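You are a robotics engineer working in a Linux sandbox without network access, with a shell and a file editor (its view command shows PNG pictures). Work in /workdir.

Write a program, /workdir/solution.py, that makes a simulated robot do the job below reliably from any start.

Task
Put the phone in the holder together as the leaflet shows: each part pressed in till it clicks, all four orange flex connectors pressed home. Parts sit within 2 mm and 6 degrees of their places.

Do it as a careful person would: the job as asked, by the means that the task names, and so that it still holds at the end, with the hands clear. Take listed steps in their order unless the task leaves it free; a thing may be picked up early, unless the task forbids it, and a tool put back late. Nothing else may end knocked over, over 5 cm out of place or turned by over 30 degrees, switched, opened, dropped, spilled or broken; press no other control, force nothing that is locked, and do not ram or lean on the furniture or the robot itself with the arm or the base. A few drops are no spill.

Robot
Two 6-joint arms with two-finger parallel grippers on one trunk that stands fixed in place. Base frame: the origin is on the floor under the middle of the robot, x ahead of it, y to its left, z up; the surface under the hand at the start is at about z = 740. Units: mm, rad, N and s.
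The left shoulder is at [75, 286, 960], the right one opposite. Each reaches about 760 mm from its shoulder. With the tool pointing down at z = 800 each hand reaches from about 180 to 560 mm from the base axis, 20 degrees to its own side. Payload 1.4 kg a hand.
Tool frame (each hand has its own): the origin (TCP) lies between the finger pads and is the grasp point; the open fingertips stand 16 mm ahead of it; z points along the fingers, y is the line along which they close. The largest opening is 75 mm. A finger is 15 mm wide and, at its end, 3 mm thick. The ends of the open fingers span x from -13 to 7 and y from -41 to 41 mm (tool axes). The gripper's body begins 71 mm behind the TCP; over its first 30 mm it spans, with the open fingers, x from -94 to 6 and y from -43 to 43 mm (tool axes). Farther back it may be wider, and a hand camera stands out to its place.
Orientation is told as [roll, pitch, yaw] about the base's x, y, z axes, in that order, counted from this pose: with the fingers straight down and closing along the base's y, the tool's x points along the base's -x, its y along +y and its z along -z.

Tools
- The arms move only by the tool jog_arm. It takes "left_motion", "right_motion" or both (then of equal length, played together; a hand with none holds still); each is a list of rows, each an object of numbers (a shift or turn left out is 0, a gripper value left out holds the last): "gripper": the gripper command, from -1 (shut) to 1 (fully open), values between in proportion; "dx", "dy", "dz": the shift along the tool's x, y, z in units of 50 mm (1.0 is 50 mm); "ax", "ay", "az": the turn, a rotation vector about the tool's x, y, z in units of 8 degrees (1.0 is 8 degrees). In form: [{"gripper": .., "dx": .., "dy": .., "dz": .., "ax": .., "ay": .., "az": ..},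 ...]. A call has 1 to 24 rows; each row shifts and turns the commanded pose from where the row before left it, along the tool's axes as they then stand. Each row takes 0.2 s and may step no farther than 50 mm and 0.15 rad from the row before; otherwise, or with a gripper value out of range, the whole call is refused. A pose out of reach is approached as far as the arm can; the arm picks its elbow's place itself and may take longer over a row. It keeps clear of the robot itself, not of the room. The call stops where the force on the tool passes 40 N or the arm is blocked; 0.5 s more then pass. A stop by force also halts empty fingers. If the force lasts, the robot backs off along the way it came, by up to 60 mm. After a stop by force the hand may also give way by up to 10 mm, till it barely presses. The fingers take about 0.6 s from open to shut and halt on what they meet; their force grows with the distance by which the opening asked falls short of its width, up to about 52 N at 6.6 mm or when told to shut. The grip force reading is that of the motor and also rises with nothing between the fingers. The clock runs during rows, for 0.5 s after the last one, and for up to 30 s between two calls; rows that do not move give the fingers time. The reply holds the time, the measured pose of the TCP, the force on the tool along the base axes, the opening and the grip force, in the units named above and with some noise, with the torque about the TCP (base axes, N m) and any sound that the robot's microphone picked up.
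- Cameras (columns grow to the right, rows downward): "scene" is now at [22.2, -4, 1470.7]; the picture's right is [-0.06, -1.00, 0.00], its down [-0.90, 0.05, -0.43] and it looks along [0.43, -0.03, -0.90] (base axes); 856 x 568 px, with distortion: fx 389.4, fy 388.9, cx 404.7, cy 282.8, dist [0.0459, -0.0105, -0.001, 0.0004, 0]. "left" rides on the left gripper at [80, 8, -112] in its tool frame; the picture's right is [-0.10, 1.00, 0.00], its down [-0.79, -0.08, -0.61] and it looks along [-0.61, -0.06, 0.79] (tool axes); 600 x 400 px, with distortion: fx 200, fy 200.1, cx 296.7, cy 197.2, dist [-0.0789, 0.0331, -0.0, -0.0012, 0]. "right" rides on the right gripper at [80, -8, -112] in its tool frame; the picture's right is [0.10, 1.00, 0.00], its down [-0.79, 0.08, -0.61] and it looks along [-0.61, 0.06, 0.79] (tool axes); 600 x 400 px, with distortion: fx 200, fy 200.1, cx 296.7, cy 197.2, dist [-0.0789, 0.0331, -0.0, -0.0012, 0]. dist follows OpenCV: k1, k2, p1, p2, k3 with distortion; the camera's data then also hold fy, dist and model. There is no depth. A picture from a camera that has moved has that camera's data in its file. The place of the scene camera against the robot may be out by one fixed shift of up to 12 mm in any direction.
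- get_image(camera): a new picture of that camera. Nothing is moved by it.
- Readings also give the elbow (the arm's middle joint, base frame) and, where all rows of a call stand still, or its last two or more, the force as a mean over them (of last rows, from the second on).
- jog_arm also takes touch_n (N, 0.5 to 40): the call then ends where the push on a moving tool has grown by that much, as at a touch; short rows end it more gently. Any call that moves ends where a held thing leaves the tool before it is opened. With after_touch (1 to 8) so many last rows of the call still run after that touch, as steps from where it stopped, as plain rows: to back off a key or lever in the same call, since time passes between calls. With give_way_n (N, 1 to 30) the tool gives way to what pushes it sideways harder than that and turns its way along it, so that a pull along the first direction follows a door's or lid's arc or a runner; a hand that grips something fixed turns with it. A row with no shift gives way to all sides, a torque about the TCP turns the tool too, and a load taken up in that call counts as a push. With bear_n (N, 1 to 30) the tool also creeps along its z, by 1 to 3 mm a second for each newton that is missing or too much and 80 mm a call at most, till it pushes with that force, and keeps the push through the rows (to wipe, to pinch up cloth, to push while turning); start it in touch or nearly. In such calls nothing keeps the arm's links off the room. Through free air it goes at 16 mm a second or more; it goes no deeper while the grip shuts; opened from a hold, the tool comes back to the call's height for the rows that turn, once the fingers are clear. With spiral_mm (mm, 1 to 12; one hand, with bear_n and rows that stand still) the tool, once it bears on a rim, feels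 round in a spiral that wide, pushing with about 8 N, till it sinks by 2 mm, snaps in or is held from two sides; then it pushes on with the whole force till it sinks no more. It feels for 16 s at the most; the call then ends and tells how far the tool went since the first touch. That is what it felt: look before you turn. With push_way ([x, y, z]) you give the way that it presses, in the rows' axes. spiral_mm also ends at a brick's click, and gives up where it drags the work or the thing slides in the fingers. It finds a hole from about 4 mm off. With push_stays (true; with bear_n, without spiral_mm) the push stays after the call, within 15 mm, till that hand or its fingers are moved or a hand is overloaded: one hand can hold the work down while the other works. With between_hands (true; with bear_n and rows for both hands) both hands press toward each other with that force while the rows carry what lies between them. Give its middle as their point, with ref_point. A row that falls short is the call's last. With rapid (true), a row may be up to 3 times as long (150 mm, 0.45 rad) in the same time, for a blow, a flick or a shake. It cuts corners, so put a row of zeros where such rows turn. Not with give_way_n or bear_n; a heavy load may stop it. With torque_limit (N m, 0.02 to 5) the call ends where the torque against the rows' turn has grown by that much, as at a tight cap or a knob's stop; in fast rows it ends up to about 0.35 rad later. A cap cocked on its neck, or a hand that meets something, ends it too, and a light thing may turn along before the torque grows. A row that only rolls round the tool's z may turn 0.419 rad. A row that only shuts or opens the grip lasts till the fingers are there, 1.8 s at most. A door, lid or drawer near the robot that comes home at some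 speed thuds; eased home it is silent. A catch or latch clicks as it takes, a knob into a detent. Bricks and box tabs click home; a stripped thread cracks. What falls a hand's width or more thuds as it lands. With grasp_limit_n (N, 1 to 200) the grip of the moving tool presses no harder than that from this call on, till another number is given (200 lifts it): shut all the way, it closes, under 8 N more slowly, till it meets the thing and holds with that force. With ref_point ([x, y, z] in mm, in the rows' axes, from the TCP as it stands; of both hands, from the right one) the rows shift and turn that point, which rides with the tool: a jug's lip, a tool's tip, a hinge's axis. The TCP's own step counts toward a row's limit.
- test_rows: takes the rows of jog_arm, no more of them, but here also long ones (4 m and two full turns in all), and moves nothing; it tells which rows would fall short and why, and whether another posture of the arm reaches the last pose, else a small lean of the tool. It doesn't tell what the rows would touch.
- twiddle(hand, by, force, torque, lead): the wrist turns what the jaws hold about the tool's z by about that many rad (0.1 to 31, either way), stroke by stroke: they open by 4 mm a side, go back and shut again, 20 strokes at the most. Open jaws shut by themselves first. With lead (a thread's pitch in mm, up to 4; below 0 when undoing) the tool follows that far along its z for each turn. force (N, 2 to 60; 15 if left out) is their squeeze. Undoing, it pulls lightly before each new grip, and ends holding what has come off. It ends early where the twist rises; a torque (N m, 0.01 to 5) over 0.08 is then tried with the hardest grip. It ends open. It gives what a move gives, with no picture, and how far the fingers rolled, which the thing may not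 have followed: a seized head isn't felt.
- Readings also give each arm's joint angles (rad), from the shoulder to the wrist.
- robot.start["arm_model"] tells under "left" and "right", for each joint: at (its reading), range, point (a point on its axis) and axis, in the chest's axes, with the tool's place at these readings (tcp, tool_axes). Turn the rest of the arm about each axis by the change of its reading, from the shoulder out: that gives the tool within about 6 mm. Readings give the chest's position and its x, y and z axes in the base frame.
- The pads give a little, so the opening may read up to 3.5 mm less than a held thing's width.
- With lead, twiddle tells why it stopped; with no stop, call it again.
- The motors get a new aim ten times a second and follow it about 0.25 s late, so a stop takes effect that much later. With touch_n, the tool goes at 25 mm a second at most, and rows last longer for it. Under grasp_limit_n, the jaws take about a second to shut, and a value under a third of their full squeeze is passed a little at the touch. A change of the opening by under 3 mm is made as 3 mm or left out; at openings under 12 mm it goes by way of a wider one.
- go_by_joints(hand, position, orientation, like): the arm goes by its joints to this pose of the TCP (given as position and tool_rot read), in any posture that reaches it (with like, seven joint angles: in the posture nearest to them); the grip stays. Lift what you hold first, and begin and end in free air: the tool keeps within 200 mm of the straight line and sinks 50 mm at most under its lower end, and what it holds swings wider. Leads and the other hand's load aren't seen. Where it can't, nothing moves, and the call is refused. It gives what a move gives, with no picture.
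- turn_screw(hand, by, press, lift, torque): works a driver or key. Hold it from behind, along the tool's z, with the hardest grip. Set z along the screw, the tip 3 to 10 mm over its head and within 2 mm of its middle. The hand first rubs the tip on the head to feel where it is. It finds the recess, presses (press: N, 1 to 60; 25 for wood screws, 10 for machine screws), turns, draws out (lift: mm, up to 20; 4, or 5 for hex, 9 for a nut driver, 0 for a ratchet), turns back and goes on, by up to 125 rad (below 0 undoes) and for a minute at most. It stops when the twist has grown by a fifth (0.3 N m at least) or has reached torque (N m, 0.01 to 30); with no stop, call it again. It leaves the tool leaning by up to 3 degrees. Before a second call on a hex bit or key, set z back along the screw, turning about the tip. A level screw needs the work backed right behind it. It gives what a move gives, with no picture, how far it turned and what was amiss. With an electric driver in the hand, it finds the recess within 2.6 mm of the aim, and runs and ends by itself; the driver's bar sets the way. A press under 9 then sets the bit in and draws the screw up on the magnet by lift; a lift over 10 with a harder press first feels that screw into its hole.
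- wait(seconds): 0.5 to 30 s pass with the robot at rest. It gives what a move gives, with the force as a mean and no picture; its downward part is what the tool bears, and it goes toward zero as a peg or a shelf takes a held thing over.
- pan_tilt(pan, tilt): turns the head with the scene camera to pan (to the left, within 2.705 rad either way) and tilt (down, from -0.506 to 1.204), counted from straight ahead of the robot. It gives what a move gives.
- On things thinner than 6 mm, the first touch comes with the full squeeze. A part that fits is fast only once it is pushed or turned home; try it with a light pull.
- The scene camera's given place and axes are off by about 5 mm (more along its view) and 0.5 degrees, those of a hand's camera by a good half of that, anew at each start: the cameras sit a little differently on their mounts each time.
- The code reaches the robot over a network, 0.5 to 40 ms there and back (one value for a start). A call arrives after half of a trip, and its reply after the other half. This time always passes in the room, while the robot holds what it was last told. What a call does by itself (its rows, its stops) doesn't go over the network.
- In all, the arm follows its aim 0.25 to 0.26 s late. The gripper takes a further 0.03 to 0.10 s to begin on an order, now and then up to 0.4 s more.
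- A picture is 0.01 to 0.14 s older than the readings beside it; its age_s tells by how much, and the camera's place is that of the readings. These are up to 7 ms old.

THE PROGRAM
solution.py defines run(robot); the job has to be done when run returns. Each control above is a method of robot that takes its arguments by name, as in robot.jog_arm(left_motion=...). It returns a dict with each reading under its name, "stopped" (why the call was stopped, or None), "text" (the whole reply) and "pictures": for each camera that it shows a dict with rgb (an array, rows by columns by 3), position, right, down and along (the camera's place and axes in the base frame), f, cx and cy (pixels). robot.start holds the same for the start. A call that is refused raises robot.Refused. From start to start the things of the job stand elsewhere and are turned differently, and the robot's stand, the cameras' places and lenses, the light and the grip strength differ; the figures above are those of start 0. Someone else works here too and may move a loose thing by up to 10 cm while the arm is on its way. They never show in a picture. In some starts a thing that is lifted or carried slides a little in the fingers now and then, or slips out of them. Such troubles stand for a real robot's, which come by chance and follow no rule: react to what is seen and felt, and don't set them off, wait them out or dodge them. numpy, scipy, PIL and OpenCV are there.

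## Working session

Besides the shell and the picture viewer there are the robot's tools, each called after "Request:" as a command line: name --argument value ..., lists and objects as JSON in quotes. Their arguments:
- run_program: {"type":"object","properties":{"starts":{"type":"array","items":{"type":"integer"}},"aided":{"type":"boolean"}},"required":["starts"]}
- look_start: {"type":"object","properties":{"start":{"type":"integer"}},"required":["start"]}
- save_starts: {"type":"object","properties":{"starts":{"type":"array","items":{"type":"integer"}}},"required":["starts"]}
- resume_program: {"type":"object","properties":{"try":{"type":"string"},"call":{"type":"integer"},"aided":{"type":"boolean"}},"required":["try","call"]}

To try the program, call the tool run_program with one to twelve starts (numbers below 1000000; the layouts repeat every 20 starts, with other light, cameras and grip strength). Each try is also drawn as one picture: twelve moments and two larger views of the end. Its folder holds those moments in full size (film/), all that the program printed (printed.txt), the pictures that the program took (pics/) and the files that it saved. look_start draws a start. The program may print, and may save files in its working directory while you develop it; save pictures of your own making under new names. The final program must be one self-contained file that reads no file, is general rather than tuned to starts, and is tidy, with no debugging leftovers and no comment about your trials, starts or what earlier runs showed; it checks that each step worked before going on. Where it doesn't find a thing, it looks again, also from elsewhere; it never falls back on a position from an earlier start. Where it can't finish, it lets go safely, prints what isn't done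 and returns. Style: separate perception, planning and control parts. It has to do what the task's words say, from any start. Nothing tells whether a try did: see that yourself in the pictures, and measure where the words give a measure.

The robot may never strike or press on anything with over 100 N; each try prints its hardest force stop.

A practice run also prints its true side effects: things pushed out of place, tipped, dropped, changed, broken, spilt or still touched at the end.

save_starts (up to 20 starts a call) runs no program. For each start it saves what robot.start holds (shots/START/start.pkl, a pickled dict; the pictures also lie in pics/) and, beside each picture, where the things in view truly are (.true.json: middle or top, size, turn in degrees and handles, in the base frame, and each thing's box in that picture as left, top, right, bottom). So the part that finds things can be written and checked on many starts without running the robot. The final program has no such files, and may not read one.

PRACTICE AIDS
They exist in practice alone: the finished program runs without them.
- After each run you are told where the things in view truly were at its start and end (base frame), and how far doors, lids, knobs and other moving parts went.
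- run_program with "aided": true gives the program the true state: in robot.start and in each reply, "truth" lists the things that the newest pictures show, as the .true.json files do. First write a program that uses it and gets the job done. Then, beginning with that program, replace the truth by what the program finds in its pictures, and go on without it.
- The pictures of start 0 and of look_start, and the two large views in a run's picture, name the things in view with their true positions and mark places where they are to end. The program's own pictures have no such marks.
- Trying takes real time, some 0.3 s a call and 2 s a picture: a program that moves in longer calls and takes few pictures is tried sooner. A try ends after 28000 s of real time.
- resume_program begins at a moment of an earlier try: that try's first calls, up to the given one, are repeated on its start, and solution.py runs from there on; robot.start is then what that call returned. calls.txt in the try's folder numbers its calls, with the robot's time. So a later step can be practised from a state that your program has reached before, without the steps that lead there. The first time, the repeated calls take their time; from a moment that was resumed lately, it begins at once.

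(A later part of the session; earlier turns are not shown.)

```bash
cd /workdir && cat src/d_arm.py src/e_world.py
```

```text
# ---------------------------------------------------------------------------
# Control: one arm
# ---------------------------------------------------------------------------

TOOL_DOWN = np.diag([-1.0, 1.0, -1.0])
TIP = 16.0
UP = np.array([0.0, 0.0, 1.0])
MOVING_JOINTS = [0, 1, 3, 4, 5, 6]
FRICTION = np.array([3.3, 3.3, 0.8, 7.5, 8.0, 6.5]) / 1000     # how far each joint trails its command
RUN_UP = np.array([9, 12, 8, -22, 20, 20]) / 1000              # a last stretch that takes up all play
RUN_UP_LENGTH = 7.5


class Trouble(Exception):
    """A step did not go as planned."""


def tool_pose(tip, yaw=0.0, lean=0.0):
    """The tool with the middle of its fingertips at tip, turned by yaw, leaning ahead by lean."""
    axes = rotation((0, 0, yaw)) @ rotation((0, -lean, 0)) @ TOOL_DOWN
    return pose(np.asarray(tip, float) - TIP * axes[:, 2], axes)


def tip_of(tool):
    return apply(tool, (0, 0, TIP))


def shifted(transform, shift):
    return pose(shift) @ transform


def raised(transform, height):
    return shifted(transform, height * UP)


class Kinematics:
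    """The arm's chain of joints, as the robot describes it, in the base frame."""

    def __init__(self, model, chest):
        self.zero = np.array(model["at"], float)[MOVING_JOINTS]
        self.limits = np.array(model["range"], float)[MOVING_JOINTS].T
        self.points = apply(chest, model["point"])[MOVING_JOINTS]
        self.axes = np.array([unit(chest[:3, :3] @ model["axis"][k]) for k in MOVING_JOINTS])
        u, _, v = np.linalg.svd(np.array(model["tool_axes"], float).T)
        self.tool = chest @ pose(model["tcp"], u @ v)

    def forward(self, joints):
        """The tool's pose and its Jacobian."""
        turn, shift, axes, points = np.eye(3), np.zeros(3), np.empty((6, 3)), np.empty((6, 3))
        for k, angle in enumerate(joints - self.zero):
            axes[k], points[k] = turn @ self.axes[k], turn @ self.points[k] + shift
            turn = turn @ rotation(self.axes[k] * angle)
            shift = points[k] - turn @ self.points[k]
        tool = pose(shift, turn) @ self.tool
        return tool, np.vstack([np.cross(axes, tool[:3, 3] - points).T, axes.T])

    def solve(self, goal, joints, forward=None):
        """Joint angles near the given ones that reach goal, and by how much they miss it."""
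        before = math.inf
        for _ in range(40):
            tool, jacobian = (forward or self.forward)(joints)
            miss = twist_between(tool, goal) * LEVER
            distance = np.linalg.norm(miss)
            if distance < 0.005 or abs(before - distance) < 0.01 * distance:
                break
            before, jacobian = distance, jacobian * LEVER[:, None]
            step = np.linalg.solve(jacobian.T @ jacobian + 9 * np.eye(6), jacobian.T @ miss)
            joints = np.clip(joints + step / max(1.0, np.abs(step).max() / 0.5), *self.limits)
        return joints, distance


class Calibration:
    """Where the tool truly is in the workplace at given joint readings; learnt from each look.

    A Kalman filter over the joints' play, offsets, sag and scale, the pose of the arm's
    foot, and a shift of the tool.
    """

    SPREAD = np.r_[[0.003] * 6, [0.04] * 6, [0.04] * 6, [0.015] * 6, [25] * 3, [0.02] * 3, [1.5] * 3]
    MIDDLE = np.array([0.4, 0.7, 1.7, 0.7, 1.57, 0.4])

    def __init__(self, kinematics, workplace):
        self.kinematics, self.to_workplace = kinematics, inverse(workplace)
        self.state, self.covariance = np.zeros(len(self.SPREAD)), np.diag(self.SPREAD ** 2)
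        self.last_joints = self.MIDDLE

    def _terms(self, joints):
        """For each joint, the factors of its play, offset, sag and scale."""
        tool, jacobian = self.kinematics.forward(joints)
        to_weight = tool[:3, :3] @ (-30, 0, -130)
        load = (jacobian[2] + jacobian[3] * to_weight[1] - jacobian[4] * to_weight[0]) / 300
        return np.array([np.exp(-np.abs(joints - self.last_joints) / 0.15), np.ones(6), load, joints - self.MIDDLE])

    def forward(self, joints):
        """The tool's true pose and its Jacobian, in the workplace frame."""
        errors = (self._terms(joints) * self.state[:24].reshape(4, 6)).sum(0)
        tool, jacobian = self.kinematics.forward(joints + errors)
        foot = pose(self.state[24:27], rotation(self.state[27:30])) @ self.to_workplace
        return foot @ tool @ pose(self.state[30:]), (foot[:3, :3] @ jacobian.reshape(2, 3, 6)).reshape(6, 6)

    def expect(self, joints, mount):
        """The camera's expected pose, the covariance of that, and its slope by the state."""
        kept = np.r_[self._terms(joints)[0], np.ones(27)]
        self.state, self.last_joints = self.state * kept, joints
        self.covariance = self.covariance * np.outer(kept, kept) + np.diag((1 - kept ** 2) * self.SPREAD ** 2)
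        self.covariance[:6, :6] += np.eye(6) * 0.001 ** 2
        tool, jacobian = self.forward(joints)
        camera = tool @ mount
        by_joint = jacobian_at(jacobian, camera[:3, 3] - tool[:3, 3])
        by_foot = jacobian_at(np.eye(6), camera[:3, 3] - self.state[24:27])
        by_tool = np.vstack([tool[:3, :3], np.zeros((3, 3))])
        slope = np.hstack([by_joint * factors for factors in self._terms(joints)] + [by_foot, by_tool])
        return camera, slope @ self.covariance @ slope.T, slope

    def learn(self, slope, surprise, noise):
        gain = self.covariance @ slope.T @ np.linalg.inv(slope @ self.covariance @ slope.T + noise)
        self.state = self.state + gain @ surprise
        self.covariance = self.covariance - gain @ slope @ self.covariance
        self.covariance = (self.covariance + self.covariance.T) / 2


def jacobian_at(jacobian, offset):
    """The Jacobian of a point that rides at this offset from the one it was given for."""
    return np.vstack([jacobian[:3] + np.cross(jacobian[3:].T, offset).T, jacobian[3:]])


def gripper_row(opening):
    return {"gripper": float(np.clip(opening / 37.5 - 1, -1, 1))}


class Arm:
    """Moves one arm by true poses in the workplace frame."""

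    def __init__(self, robot, side):
        self.robot, self.side = robot, side
        start = robot.start
        chest = pose(start["chest position"], np.array(start["chest axes"], float).T)
        self.kinematics = Kinematics(start["arm_model"][side], chest)
        self.calibration = Calibration(self.kinematics, pose((0, 0, TABLE)))
        self.take_reading(start)
        self.command = self.joints
        self.sag = np.zeros(6)      # how far the joints hang behind their command, friction aside
        self.mount = self.given_mount = inverse(self.read_pose) @ camera_of(start["pictures"][side])
        self.blur = 0.8
        self.sounds, self.way_out, self.due = [], [], []

    def take_reading(self, reply):
        axes = Rotation.from_euler("xyz", reply[self.side + "_tool_rot"]).as_matrix() @ TOOL_DOWN
        self.read_pose = pose(reply[self.side + "_position"], axes)
        guess = np.array(reply[self.side + "_joint angles"], float)[MOVING_JOINTS]
        self.joints = self.kinematics.solve(self.read_pose, guess)[0]
        self.opening = float(reply[self.side + "_gripper_width"])
        self.force = np.array(reply[self.side + "_force"], float)

    @property
    def tool(self):
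        return self.calibration.forward(self.joints)[0]

    def joints_for(self, goal, near=None):
        return self.kinematics.solve(goal, self.joints if near is None else near, self.calibration.forward)

    def joints_along(self, goals, stride):
        """Joint angles, a row apart: the way out if one is due, then straight through these poses."""
        path, self.due = [self.joints] + self.due, []
        start = self.calibration.forward(path[-1])[0]
        for goal in goals:
            twist = twist_between(start, goal)
            count = max(1, math.ceil(max(np.linalg.norm(twist[:3]) / stride, np.linalg.norm(twist[3:]) / 0.13)))
            for k in range(count):
                joints, miss = self.joints_for(nudged(start, twist * (k + 1) / count), path[-1])
                path.append(joints)
            if miss > 5.0:
                raise Trouble(f"the {self.side} arm cannot reach {tip_of(goal).round()}")
            start = goal
        return path[1:]

    def rows_through(self, path):
        """Rows that take the commanded pose through these joint angles in turn."""
        rows, here = [], self.kinematics.forward(self.command)[0]
        for joints in path:
            start, there = here, self.kinematics.forward(joints)[0]
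            twist = twist_between(start, there)
            count = max(1, math.ceil(max(np.linalg.norm(twist[:3]) / 49, np.linalg.norm(twist[3:]) / 0.148)))
            for k in range(count):
                before, here = here, nudged(start, twist * (k + 1) / count)
                step = inverse(before) @ here
                values = np.r_[step[:3, 3] / 50, np.degrees(rotation_vector(step[:3, :3])) / 8]
                rows.append(dict(zip(("dx", "dy", "dz", "ax", "ay", "az"), map(float, values))))
        return rows

    def play(self, rows, **options):
        for first in range(0, len(rows), 24):
            reply = self.robot.jog_arm(**{self.side + "_motion": rows[first:first + 24]}, **options)
            self.take_reading(reply)
            if reply.get("heard"):
                self.sounds.append(reply["heard"])
            if reply["stopped"]:
                self.command = self.joints
                raise Trouble(f"the {self.side} arm stopped: {reply['stopped']}")

    def run(self, path, rest=1, opening=None):
        """Lead the joints through these angles, changing the opening on the way if one is given."""
        path = [joints + self.sag for joints in path]
        rows = self.rows_through(path) + [{}] * rest
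        if opening is not None:
            rows[0] = {**rows[0], **gripper_row(opening)}
        self.play(rows)
        self.command = path[-1]

    def with_friction(self, path):
        """The path with each joint led by its friction, the way that it is then moving."""
        led, before, lead = [], self.joints, np.zeros(6)
        for joints in path:
            lead = np.clip(lead + 5 * (joints - before), -FRICTION, FRICTION)
            led.append(joints + lead)
            before = joints
        return led

    def move(self, *goals, stride=40.0, **options):
        """Go straight through poses."""
        self.run(self.with_friction(self.joints_along(goals, stride)), **options)

    def approach(self, goal, via=(), tolerance=math.inf, tries=4, stride=40.0, **options):
        """Come down on goal through free air, all joints ending in the same direction each time.

        The sag is learnt from each attempt.  Returns the fingertips' error.
        """
        *path, last = self.joints_along([*via, raised(goal, RUN_UP_LENGTH)], stride)
        joints, miss = self.joints_for(goal, last)
        if miss > 0.5:
            raise Trouble(f"the {self.side} arm cannot reach {tip_of(goal).round()}")
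        jacobian = jacobian_at(self.calibration.forward(joints)[1], TIP * goal[:3, 2])[:3]
        run_up = RUN_UP + np.linalg.pinv(jacobian) @ (-RUN_UP_LENGTH * UP - jacobian @ RUN_UP)
        lead, path = FRICTION * np.sign(RUN_UP), self.with_friction(path)
        self.way_out = [joints - run_up * share for share in (0.3, 1)]
        for _ in range(tries):
            self.run(path + [joints + lead - run_up * share for share in (1, 1, 2 / 3, 1 / 3, 0)], **options)
            error = tip_of(self.tool) - tip_of(goal)
            self.sag = self.sag + (joints - self.joints) * (0.9 if np.linalg.norm(error) > 2 else 0.5)
            if np.linalg.norm(error * (1, 1, 0.7)) < tolerance:
                break
            path = self.with_friction(self.way_out)
        return error

    def leave(self):
        """Begin the next motion by going back the way that the last approach came."""
        self.due = self.way_out

    def push_on(self, depth):
        """Carry the command straight down by depth, beyond whatever the fingers rest on."""
        here = self.kinematics.forward(self.command)[0]
        down = -self.calibration.to_workplace[2, :3]
        count = math.ceil(abs(depth) / 2.5)
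        self.run([self.kinematics.solve(shifted(here, down * depth * (k + 1) / count), self.command)[0] - self.sag
                  for k in range(count)], rest=0)

    def grip(self, opening, **options):
        self.play([gripper_row(opening)], **options)
# ---------------------------------------------------------------------------
# Perception: the workplace as known so far
# ---------------------------------------------------------------------------

USABLE_ROWS = 224
FLAT = np.eye(6)[[0, 1, 5]]


class Part:
    """A loose part.  Its pose is that of the middle of its underside, None while unknown."""

    def __init__(self, name, base, seat, turns):
        self.name, self.base, self.seat_on_base, self.turns = name, base, pose(seat), turns
        self.mesh = Mesh(SHAPES[name])
        high = self.mesh.quads.max((0, 1))
        self.size = high * (2, 2, 1)
        self.flank = SHAPES[name][0][-1 if len(SHAPES[name][0]) == 4 else 6]
        self.box = np.array([(x, y, z) for x, y in corners(*high[:2]) for z in (0, high[2])])
        self.pose, self.done = None, False

    @property
    def seat(self):
        return self.base.pose @ self.seat_on_base if self.base else self.seat_on_base

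    def bodies(self, at):
        return [Body(self.mesh, at)]


class Connector:
    """A flap that swings about the x axis of its hinge and lies along +y when home."""

    def __init__(self, name, base, hinge, width, angle):
        self.name, self.base, self.hinge_on_base, self.angle = name, base, flat_pose(*hinge), angle
        self.width, self.done = width, False
        self.mesh = Mesh([block("orange", 0, FLAP_LENGTH / 2, width, FLAP_LENGTH, -0.3, -0.1),
                          block("tan", 0, FLAP_LENGTH - 2.2, width - 0.5, 4.4, -0.1, 0.1),
                          block("black", 0, PLUG_AT, width - 2, 1.4, -1.3, -0.3)])

    @property
    def hinge(self):
        return self.base.pose @ self.hinge_on_base if self.base else self.hinge_on_base

    def body(self, base_pose=np.eye(4)):
        return Body(self.mesh, base_pose @ self.hinge_on_base @ pose(axes=rotation((self.angle, 0, 0))))


class World:
    def __init__(self):
        posts = [("mat", apply(flat_pose(x, y, 0, math.radians(turn)), np.c_[corners(a / 2, b / 2), [0] * 4])[:, :2],
                  MAT, POST) for x, y, turn, a, b in POSTS]
        self.fixed = Body(Mesh(HOLDER + MATS + GRID + posts), pose())
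        self.parts = {}
        for name, base, seat, turns in STEPS:
            self.parts[name] = Part(name, self.parts.get(base), seat, turns)
        self.connectors = {name: Connector(name, self.parts.get(base), *rest) for name, base, *rest in CONNECTORS}

    def bodies_of(self, part, at):
        return [Body(part.mesh, at)] + [flap.body(at) for flap in self.connectors.values() if flap.base is part]

    def bodies(self, without=None):
        bodies = [self.fixed] + [flap.body() for flap in self.connectors.values() if flap.base is None]
        for part in self.parts.values():
            if part.pose is not None and part is not without:
                bodies += self.bodies_of(part, part.pose)
        return bodies


def snapshot(arm):
    """A view from the hand's camera, at the pose that the arm's calibration expects."""
    picture = arm.robot.get_image(camera=arm.side)["pictures"][arm.side]
    arm.read_pose = camera_of(picture) @ inverse(arm.given_mount)
    arm.joints = arm.kinematics.solve(arm.read_pose, arm.joints)[0]
    view = View(*straighten(picture, USABLE_ROWS, arm.blur), arm.tool @ arm.mount,
                finger_faces(arm.opening or -SHUT_OVERLAP, arm.mount))
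    view.opening = arm.opening or -SHUT_OVERLAP
    return view


def look(arm, world, view=None):
    """Take a picture, find the camera's true pose in it, and teach that to the arm."""
    view = view or snapshot(arm)
    expected, doubt, slope = arm.calibration.expect(arm.joints, arm.mount)
    view.camera = expected
    rough = np.sqrt(np.diag(doubt)[:3].max()) > 4
    information = track(view, world.bodies(), 4 * doubt, (8, 4, 2, 1) if rough else (4, 2, 1))
    noise = 2 * np.linalg.inv(information + np.diag(LEVER ** 2) * 1e-4) + np.diag((0.03 / LEVER) ** 2)
    view.surprise = twist_between(expected, view.camera)
    arm.calibration.learn(slope, view.surprise, noise)
    return view


def fit_mount(arm, views, bodies):
    """Find how the camera sits on the hand, and its blur, from the fingers in these views."""
    window = (176, 152, 424, 212)
    for soften, rounds in ((3.0, 4), (1.2, 3), (0.0, 5)):
        def residuals(twist):
            for view in views:
                view.fingers = finger_faces(view.opening, nudged(arm.given_mount, twist))
                yield view.seen(window, soften), view.drawn(window, bodies, soften=soften)[0], crop(view.valid, window), 5 + 2 * soften
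        twist = fit(lambda twist: list(residuals(twist)), twist_between(arm.given_mount, arm.mount),
                    (0.4 + soften / 3) / LEVER, np.r_[[2.5] * 3, [0.004] * 3], rounds, np.zeros(6))[0]
        remount(arm, nudged(arm.given_mount, twist))

    def misfit(blur):
        for view in views:
            view.lens.blur = blur
        return sum((compare(*pair)[0] ** 2).sum() for pair in residuals(twist))
    arm.blur = min(np.arange(0.4, 2.0, 0.1), key=misfit)


def remount(arm, mount):
    """Take a better pose of the camera on the hand, keeping what was learnt of the camera."""
    arm.calibration.state[30:] += arm.mount[:3, 3] - mount[:3, 3]
    arm.mount = mount


def fit_part(world, part, views, basis=FLAT, spread=(2, 2, 0.1), softenings=(1.5, 0.0)):
    """Refine a part's pose along the twists in basis (its own axes); returns their covariance."""
    start, others = part.pose, world.bodies(part)
    reach = np.linalg.norm(part.size) / 2
    steps = 0.3 / (np.linalg.norm(basis[:, :3], axis=1) + reach * np.linalg.norm(basis[:, 3:], axis=1))
    values = np.zeros(len(basis))

    def posed(values):
        return start @ nudged(pose(), values @ basis)

    for soften in softenings:
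        frames = []
        for view in views:
            window = view.window(apply(posed(values), part.box), 6 + 2 * soften)
            if window:
                frames.append((view, window, view.seen(window, soften)))

        def residuals(values):
            return [(seen, view.drawn(window, others, world.bodies_of(part, posed(values)), soften)[0],
                     crop(view.valid, window), 4 + 2 * soften) for view, window, seen in frames]
        values, covariance = fit(residuals, values, steps * (1 + soften), spread, 5, np.zeros(len(basis)))
    part.pose = posed(values)
    return covariance
```

```bash
cd /workdir && cat src/g_plan.py src/h_job.py
```

```text
# ---------------------------------------------------------------------------
# Planning
# ---------------------------------------------------------------------------

LEANS = (0.0, 0.15, 0.3, 0.45, 0.6, -0.15, -0.3, -0.45, -0.6)
CATCH = 1.2           # a part rests this far above its seat till it is pressed
FINGER_GAP = 1.0      # the least room under a part or a finger when letting go
HAND_CORNERS = np.array([(x, y, z) for x, z in ((-94, -71), (-60, -40), (-4.5, 16), (95, -95), (6, 16))
                         for y in (-45, 45)], float)

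Grasp = namedtuple("Grasp", "hold width opening cost")
Transfer = namedtuple("Transfer", "arm grasp target cost")


class Relief:
    """The height of everything known, on a grid over the workplace, widened by a margin."""

    SCALE, CORNER, SIZE = 2.0, np.array([-260.0, -440.0]), (1760, 920)

    def __init__(self, bodies, margin=1.0):
        quads = np.concatenate([apply(body.pose, body.mesh.quads[body.mesh.normals @ body.pose[2, :3] > 1e-6])
                                for body in bodies])
        tops, outlines = quads[:, :, 2].max(1), np.int32((quads[:, :, :2] - self.CORNER) * self.SCALE * 16)
        heights = np.zeros(self.SIZE, np.float32)
        for k in np.argsort(tops):
            cv2.fillConvexPoly(heights, outlines[k], float(tops[k]), cv2.LINE_8, 4)
        size = 2 * round(margin * self.SCALE) + 1
        self.heights = cv2.dilate(heights, cv2.getStructuringElement(cv2.MORPH_ELLIPSE, (size, size)))

    def under(self, points):
        cells = np.rint((points[..., :2] - self.CORNER) * self.SCALE).astype(int)
        return self.heights[cells[..., 1].clip(0, self.SIZE[0] - 1), cells[..., 0].clip(0, self.SIZE[1] - 1)]

    def rise_needed(self, points):
        """How far the points must go up to be clear of everything."""
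        return float((self.under(points) - points[:, 2]).max())


@functools.lru_cache(maxsize=None)
def finger_points(narrow, wide):
    """Points on the undersides of both fingers between two openings (tool axes)."""
    profile = np.array([(6, -9.6, 7.7), (6, TIP, 2.6), (-4.5, TIP, 2.6), (-18.9, 1.8, 6), (-30, -11, 9)])
    points = []
    for start, end in zip(profile, profile[1:]):
        for x, z, thickness in np.linspace(start, end, 9):
            for y in np.linspace(narrow / 2, wide / 2 + thickness, math.ceil((wide - narrow) / 2 + thickness)):
                points += [(x, y, z), (x, -y, z)]
    return np.array(points)


def release_opening(width):
    return max(width + 4, 13.0)


def strain(arm, tool):
    """A cost for bringing the arm to this pose; infinite where it cannot or must not go."""
    hand = apply(tool, HAND_CORNERS)
    if (hand[:, 0] > MAT_END + LEAFLET_SLOPE * hand[:, 2]).any():
        return math.inf
    joints, miss = arm.joints_for(tool, Calibration.MIDDLE)
    room = np.minimum(joints - arm.kinematics.limits[0], arm.kinematics.limits[1] - joints)
    if miss > 0.1 or room.min() < 0.08 or joints[2] < 0.6:
        return math.inf
    return 4 * max(0.0, 0.95 - joints[2]) + 4 * max(0.0, 0.25 - room.min()) + 0.5 * max(0.0, joints[0] - 0.7)


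def grasp_frame(part, turn, lean, slide, height):
    """The tool's pose in a part's frame: pads centred slide ahead, lowest corner at height."""
    axes = rotation((0, 0, turn)) @ rotation((0, -lean, 0)) @ TOOL_DOWN
    corner = np.array([6.0 if lean >= 0 else -4.5, 0, TIP])
    wedge = min(10.5, (part.flank - max(height, 0)) / max(math.tan(abs(lean)), 1e-3))
    ahead = slide - math.copysign(0.47 * wedge, lean)
    return pose((ahead * math.cos(turn), ahead * math.sin(turn), height) - axes @ corner, axes)


def grasps(part, at, relief):
    """The ways to grip a part that lies at this pose without touching anything else."""
    sides = 12 if part.turns > 4 else 4
    for turn in np.arange(sides) * 2 * math.pi / sides:
        along, width = part.size[:2] if abs(math.cos(turn)) > 0.5 else part.size[1::-1]
        reach = 0.0 if part.turns > 4 else along / 2
        for lean, share in itertools.product(LEANS if width < 65 else (), (0, -0.3, 0.3, -0.6, 0.6)):
            if share and (not reach or abs(share) * reach > 8):
                continue
            for room in (9.0, 6.0, 4.0):
                opening, wanted = max(width + room, 13.0), min(part.flank - 2.4, 1.5)
                tool = at @ grasp_frame(part, turn, lean, share * reach, wanted)
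                rise = max(0.0, relief.rise_needed(apply(tool, finger_points(width, opening)))) / at[2, 2]
                if wanted + rise <= max(part.flank - 1.8, 0.01):
                    hold = inverse(grasp_frame(part, turn, lean, share * reach, wanted + rise))
                    cost = (2.5 * abs(lean) + 0.5 * (lean < 0) + 1.2 * abs(share) + 0.25 * (9 - room)
                            + 6 * abs(tool[2, 1]) + 3 * max(0.0, 0.85 + tool[2, 2]))
                    yield Grasp(hold, width, opening, cost)
                    break


def release_pose(target, hold, width, relief):
    """The tool's pose for letting go over target, and how far the part then drops."""
    tool = target @ inverse(hold)
    drop = max(0.0, relief.rise_needed(apply(tool, finger_points(width, release_opening(width)))))
    return raised(tool, drop + FINGER_GAP), drop


def best_transfer(arms, at, options, targets, relief, favoured=None, bound=math.inf):
    """The cheapest way to take a part from at to one of the targets [(pose, cost)], or None."""
    candidates = []
    for grasp, (target, extra) in itertools.product(options, targets):
        release, drop = release_pose(target, grasp.hold, grasp.width, relief)
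        turned = abs(yaw_of(release @ pose(axes=TOOL_DOWN)))
        if turned < 2.6:
            cost = grasp.cost + extra + 0.5 * drop + 0.5 * turned
            candidates += [(cost + 0.6 * (arm is not favoured), arm, grasp, target, release) for arm in arms]
    best, known = None, {}
    for cost, arm, grasp, target, release in sorted(candidates, key=lambda candidate: candidate[0]):
        if cost >= bound:
            break
        for tool in (at @ inverse(grasp.hold), release):
            key = (arm.side, tool[:3, :3].round(2).tobytes(), tool is release, target[:2, 3].tobytes())
            if cost < bound:
                cost += known[key] if key in known else known.setdefault(key, strain(arm, tool))
        if cost < bound:
            best, bound = Transfer(arm, grasp, target, cost), cost
    return best


def seat_targets(part, at):
    """The poses from which the part can be pressed home; the least turn from at costs nothing."""
    period, seat = 2 * math.pi / part.turns, raised(part.seat, CATCH)
    nearest = round(wrapped(yaw_of(at) - yaw_of(seat)) / period)
    return [(seat @ flat_pose(0, 0, 0, (nearest + k) * period), OTHER_WAY_ROUND * (k > 0 and part.turns <= 4))
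            for k in range(part.turns)]


OTHER_WAY_ROUND = 3.0
MAT_END, LEAFLET_SLOPE = 90.0, 0.65


def resting_places(world, part):
    """Free places where the part can be put down between two grips."""
    relief = Relief(world.bodies(part), margin=3.0)
    radius = np.linalg.norm(part.size[:2]) / 2
    if part.flank < 1.5:
        spots = [(x, y, POST, 0.0) for x, y, _, a, b in POSTS if min(a, b) > 0.45 * min(part.size[:2])]
        radius += 4
    else:
        spots = [(x, y, 0.0, 0.0) for x in (-72 - radius, -110 - radius) for y in (0, -60, 60)]
        radius += 10
    disc_points = np.array([(r * math.cos(a), r * math.sin(a), 0) for r in np.linspace(0, radius, 12)
                            for a in np.linspace(0, 2 * math.pi, 60)])
    return [flat_pose(*spot) for spot in spots if relief.rise_needed(disc_points + spot[:3]) < 0.1]


def plan_transfer(world, arms, part, favoured):
    """How to bring a part to its seat, or else to a place from which it can be brought there."""
    relief = Relief(world.bodies(part))
    options = list(grasps(part, part.pose, relief))
    best = best_transfer(arms, part.pose, options, seat_targets(part, part.pose), relief, favoured)
    if best and best.cost < RELAY_COST + 2:
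        return best, relief
    for place in resting_places(world, part):
        for turn in (0.0, 0.6, -0.6, 1.57, -1.57):
            rest = place @ flat_pose(0, 0, 0, turn)
            bound = (best.cost if best else math.inf) - RELAY_COST
            first = best_transfer(arms, part.pose, options, [(raised(rest, 0.3), 0.0)], relief, favoured, bound)
            if first:
                second = best_transfer(arms, rest, list(grasps(part, rest, relief)), seat_targets(part, rest),
                                       relief, first.arm, bound - first.cost)
                if second:
                    best = first._replace(cost=first.cost + second.cost + RELAY_COST)
                    break
    if best is None:
        raise Trouble(f"no way was found to grip the {part.name} and bring it to its seat")
    return best, relief


RELAY_COST = 5.0


def pressing_pose(spot, yaw, lean):
    """The tool with the lowest part of its shut fingers on spot."""
    contact = 0.75 if lean == 0 else 5.5 if lean > 0 else -4.0
    return tool_pose(spot, yaw, lean) @ pose((-contact, 0, 0))


def plan_press(arms, spot, relief, favoured, yaws=(0.0, 1.57, -1.57)):
    """The arm and the pose with which to press on spot."""
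    best = (math.inf, None, None)
    for arm, yaw, lean in itertools.product(arms, yaws, LEANS):
        tool = pressing_pose(spot, yaw, lean)
        cost = 2.5 * abs(lean) + 0.5 * (lean < 0) + 0.2 * abs(yaw)
        cost += 0.3 * np.linalg.norm(twist_between(arm.tool, tool)[3:]) if arm is favoured else 0.9
        cost += 3 * max(0.0, relief.rise_needed(apply(tool, finger_points(-SHUT_OVERLAP, -SHUT_OVERLAP))))
        if cost < best[0]:
            cost += strain(arm, tool)
            if cost < best[0]:
                best = (cost, arm, tool)
    if best[1] is None:
        raise Trouble(f"no hand can press at {np.round(spot)}")
    return best[1:]


def viewpoint(arms, spot, favoured=None, height=47.0, yaws=(0.0, 0.8, -0.8, 1.57, -1.57)):
    """The arm and the pose from which a hand's camera looks steeply down on spot."""
    best = (math.inf, None, None)
    for arm, yaw, lean in itertools.product(arms, yaws, LEANS[:4]):
        tool = tool_pose((0, 0, height), yaw, lean)
        camera = tool @ arm.mount
        ray = camera[:3, :3] @ (0, -0.385, 1)
        tool = shifted(tool, np.r_[spot[:2] - (camera[:3, 3] - ray * camera[2, 3] / ray[2])[:2], 0])
        cost = 4 * lean + 0.4 * abs(yaw) + 0.6 * (arm is not favoured)
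        if cost < best[0]:
            best = min(best, (cost + strain(arm, tool), arm, tool), key=lambda choice: choice[0])
    if best[1] is None:
        raise Trouble(f"no hand can look at {np.round(spot)}")
    return best[1:]
# ---------------------------------------------------------------------------
# Control: the job
# ---------------------------------------------------------------------------

HOVER, CARRY = 14.0, 44.0
GRIP_FORCE = 15.0
PRESS_FORCES = (16.0, 24.0, 32.0)


class Job:
    def __init__(self, robot):
        self.robot, self.world = robot, World()
        self.arms = [Arm(robot, side) for side in ("left", "right")]
        self.active = None

    # -- getting about ------------------------------------------------------

    def park(self, arm):
        """Take a hand up and back to its own side."""
        side = 1 if arm.side == "left" else -1
        rest = arm.calibration.to_workplace @ tool_pose((240, 340 * side, TABLE + 190))
        arm.move(raised(arm.tool, max(0.0, 80 - tip_of(arm.tool)[2])), rest, rest=0)

    def use(self, arm):
        if self.active and self.active is not arm:
            self.park(self.active)
        self.active = arm

    def go(self, arm, goal, **options):
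        """Approach a pose from wherever the hand is, crossing over at carrying height."""
        self.use(arm)
        here, via = arm.tool, []
        twist = twist_between(here, goal)
        if np.linalg.norm(twist[:2]) > 12 or np.linalg.norm(twist[3:]) > 0.25:
            start, end = (raised(p, max(0.0, CARRY - tip_of(p)[2])) for p in (here, raised(goal, RUN_UP_LENGTH)))
            turns = [yaw_of(p @ pose(axes=TOOL_DOWN)) for p in (start, end)]
            via = [start, start, end, end]
            if abs(turns[0] - turns[1]) > 2.5:
                via.insert(2, tool_pose((tip_of(start) + tip_of(end)) / 2, np.mean(turns)))
            if tip_of(start)[2] > CARRY + 40:
                via.insert(-2, raised(end, 40))
        return arm.approach(goal, via, **options)

    def look(self, arm):
        return look(arm, self.world)

    # -- getting to know the hands --------------------------------------------

    def calibrate(self, arm):
        """Find a hand's camera on the hand, the hand in the workplace, and its fingertips' height."""
        self.use(arm)
        side = 1 if arm.side == "left" else -1
        arm.move(tool_pose((-70, 50 * side, 120), lean=0.1), rest=2, opening=75)
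        view = snapshot(arm)
        fit_mount(arm, [view], [])
        look(arm, self.world, view)
        spot = np.array([-135.0, 30 * side, 0.0])
        arm.approach(tool_pose(spot + 55 * UP))
        views = [self.look(arm)]
        arm.grip(16)
        arm.play([{}])
        views.append(self.look(arm))
        fit_mount(arm, views, self.world.bodies())
        arm.grip(0, grasp_limit_n=GRIP_FORCE)
        spot[0] = -100
        arm.approach(tool_pose(spot + 20 * UP))
        self.look(arm)
        arm.approach(tool_pose(spot + 2 * UP))
        arm.push_on(7)
        self.look(arm)
        error = apply(arm.tool, [(6, 0, TIP), (-4.5, 0, TIP)])[:, 2].min()
        self.note("touch", arm.side, error, arm.force, twist_between(arm.given_mount, arm.mount) * LEVER, arm.blur)
        sight = (0, 0, TIP) - arm.mount[:3, 3]
        remount(arm, shifted(arm.mount, -sight * error / sight[2]))
        arm.leave()

    # -- parts ------------------------------------------------------------------

    def fit_in(self, part):
        """Bring a part to its seat and press it home, starting over from wherever it gets to."""
        for _ in range(6):
            try:
                if part.pose is None:
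                    self.search(part)
                if not self.on_seat(part):
                    self.transfer(part)
                if part.pose is not None and self.on_seat(part):
                    self.press_home(part)
                if part.done:
                    return
            except Trouble as trouble:
                self.note("trouble", part.name, trouble)

    def on_seat(self, part):
        off = inverse(part.seat) @ part.pose
        return np.linalg.norm(off[:2, 3]) < 4

    def transfer(self, part):
        for _ in range(3):
            (arm, grasp, target, _), relief = plan_transfer(self.world, self.arms, part, self.active)
            hover = raised(part.pose @ inverse(grasp.hold), HOVER)
            self.go(arm, hover, opening=max(grasp.opening, 26))
            before = part.pose
            view = self.look(arm)
            self.inspect(part, view)
            self.note("found", part.name, twist_between(before, part.pose) * (1, 1, 1, 57, 57, 57))
            if np.linalg.norm(twist_between(before, part.pose) * (1, 1, 1, 20, 20, 20)) < 5:
                break
        start, part.pose = part.pose, part.pose
        if grasp.opening < 26:
            arm.grip(grasp.opening)
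        error = arm.approach(start @ inverse(grasp.hold), tolerance=1.0, tries=3)
        hold = inverse(arm.tool) @ start
        hold[1, 3] = 0
        hold[:3, :3] = grasp.hold[:3, :3]
        arm.grip(0, grasp_limit_n=GRIP_FORCE)
        arm.play([{}])
        self.note("grip", arm.side, error, arm.opening, grasp.width, tip_of(inverse(hold)), tip_of(inverse(grasp.hold)))
        arm.leave()
        if abs(arm.opening - grasp.width) > 2.5:
            arm.grip(grasp.opening)
            raise Trouble("missed")
        part.pose = None
        release, drop = release_pose(target, hold, grasp.width, relief)
        self.go(arm, raised(release, 8), stride=30)
        view = snapshot(arm)
        part.pose = arm.tool @ hold
        look(arm, self.world, view)
        part.pose = arm.tool @ hold
        self.note("carried", arm.opening, view.surprise * LEVER, drop)
        error = arm.approach(release, tolerance=0.6)
        part.pose = arm.tool @ hold
        self.note("release", error, arm.force, arm.sounds)
        arm.grip(release_opening(grasp.width))
        arm.leave()
        arm.approach(raised(release, HOVER))
        if grasp.width < 26:
            arm.grip(30)
        before = part.pose = flat_pose(*part.pose[:2, 3], target[2, 3], yaw_of(part.pose))
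        fit_part(self.world, part, [self.look(arm)])
        self.note("put", twist_between(target, before) * (1, 1, 1, 57, 57, 57), twist_between(target, part.pose) * (1, 1, 1, 57, 57, 57), part.name)

    def inspect(self, part, view):
        fit_part(self.world, part, [view])

    def press(self, arm):
        """Press straight down with growing force till something snaps."""
        arm.sounds.clear()
        depth = 0.0
        for force in PRESS_FORCES:
            while arm.force[2] < force - 2 and depth < 24 and not arm.sounds:
                step = float(np.clip((force - arm.force[2]) / 3, 1.5, 5))
                arm.push_on(step)
                depth += step
        self.note("pressed", depth, arm.force, arm.sounds)
        arm.leave()
        return bool(arm.sounds)

    def press_home(self, part):
        top = apply(part.pose, (0, 0, part.size[2] if part.flank > 1.5 else part.flank + 1.2))
        arm, tool = plan_press(self.arms, top, Relief(self.world.bodies(part)), self.active)
        self.use(arm)
        arm.grip(0)
        self.go(arm, raised(tool, 1.5), tolerance=1.2, tries=2)
        part.done = self.press(arm)
        arm.approach(raised(tool, HOVER))
        arm.grip(40)
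        part.pose = flat_pose(*part.pose[:2, 3], part.seat[2, 3], yaw_of(part.pose))
        fit_part(self.world, part, [self.look(arm)])
        self.note("seated", twist_between(part.seat, part.pose) * (1, 1, 1, 57, 57, 57), part.name)
        part.done = True

    # -- connectors ---------------------------------------------------------------

    def plug_in(self, flap):
        hinge = flap.hinge
        relief = Relief([self.world.fixed])
        arm, tool = plan_press(self.arms, apply(hinge, (0, PLUG_AT, 0)), relief, self.active, (0.0,))
        along = hinge[:3, 1]
        behind = shifted(tool, -along * (PLUG_AT + 11) + 5 * UP)
        self.use(arm)
        arm.grip(0)
        self.go(arm, raised(behind, HOVER))
        self.look(arm)
        arm.approach(behind, tolerance=1.0, tries=2)
        arm.move(shifted(behind, along * 11), stride=5)
        self.look(arm)
        arm.move(raised(tool, 3.5), stride=3)
        self.look(arm)
        self.note("swept", tip_of(arm.tool) - tip_of(tool), arm.force, flap.name)
        arm.way_out = [arm.command]
        self.press(arm)
        arm.move(raised(arm.tool, HOVER + 5), stride=8)
        arm.grip(40)
        flap.angle, flap.done = 0.0, True
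        self.look(arm)
        self.note("plugged", flap.name)

    def assemble(self):
        connectors = list(self.world.connectors.values())
        for part in self.world.parts.values():
            if part.name == "pouch battery":
                for flap in connectors[:3]:
                    self.plug_in(flap)
            self.fit_in(part)
            if part.name == "pouch battery":
                self.plug_in(connectors[3])
        self.park(self.active)
```

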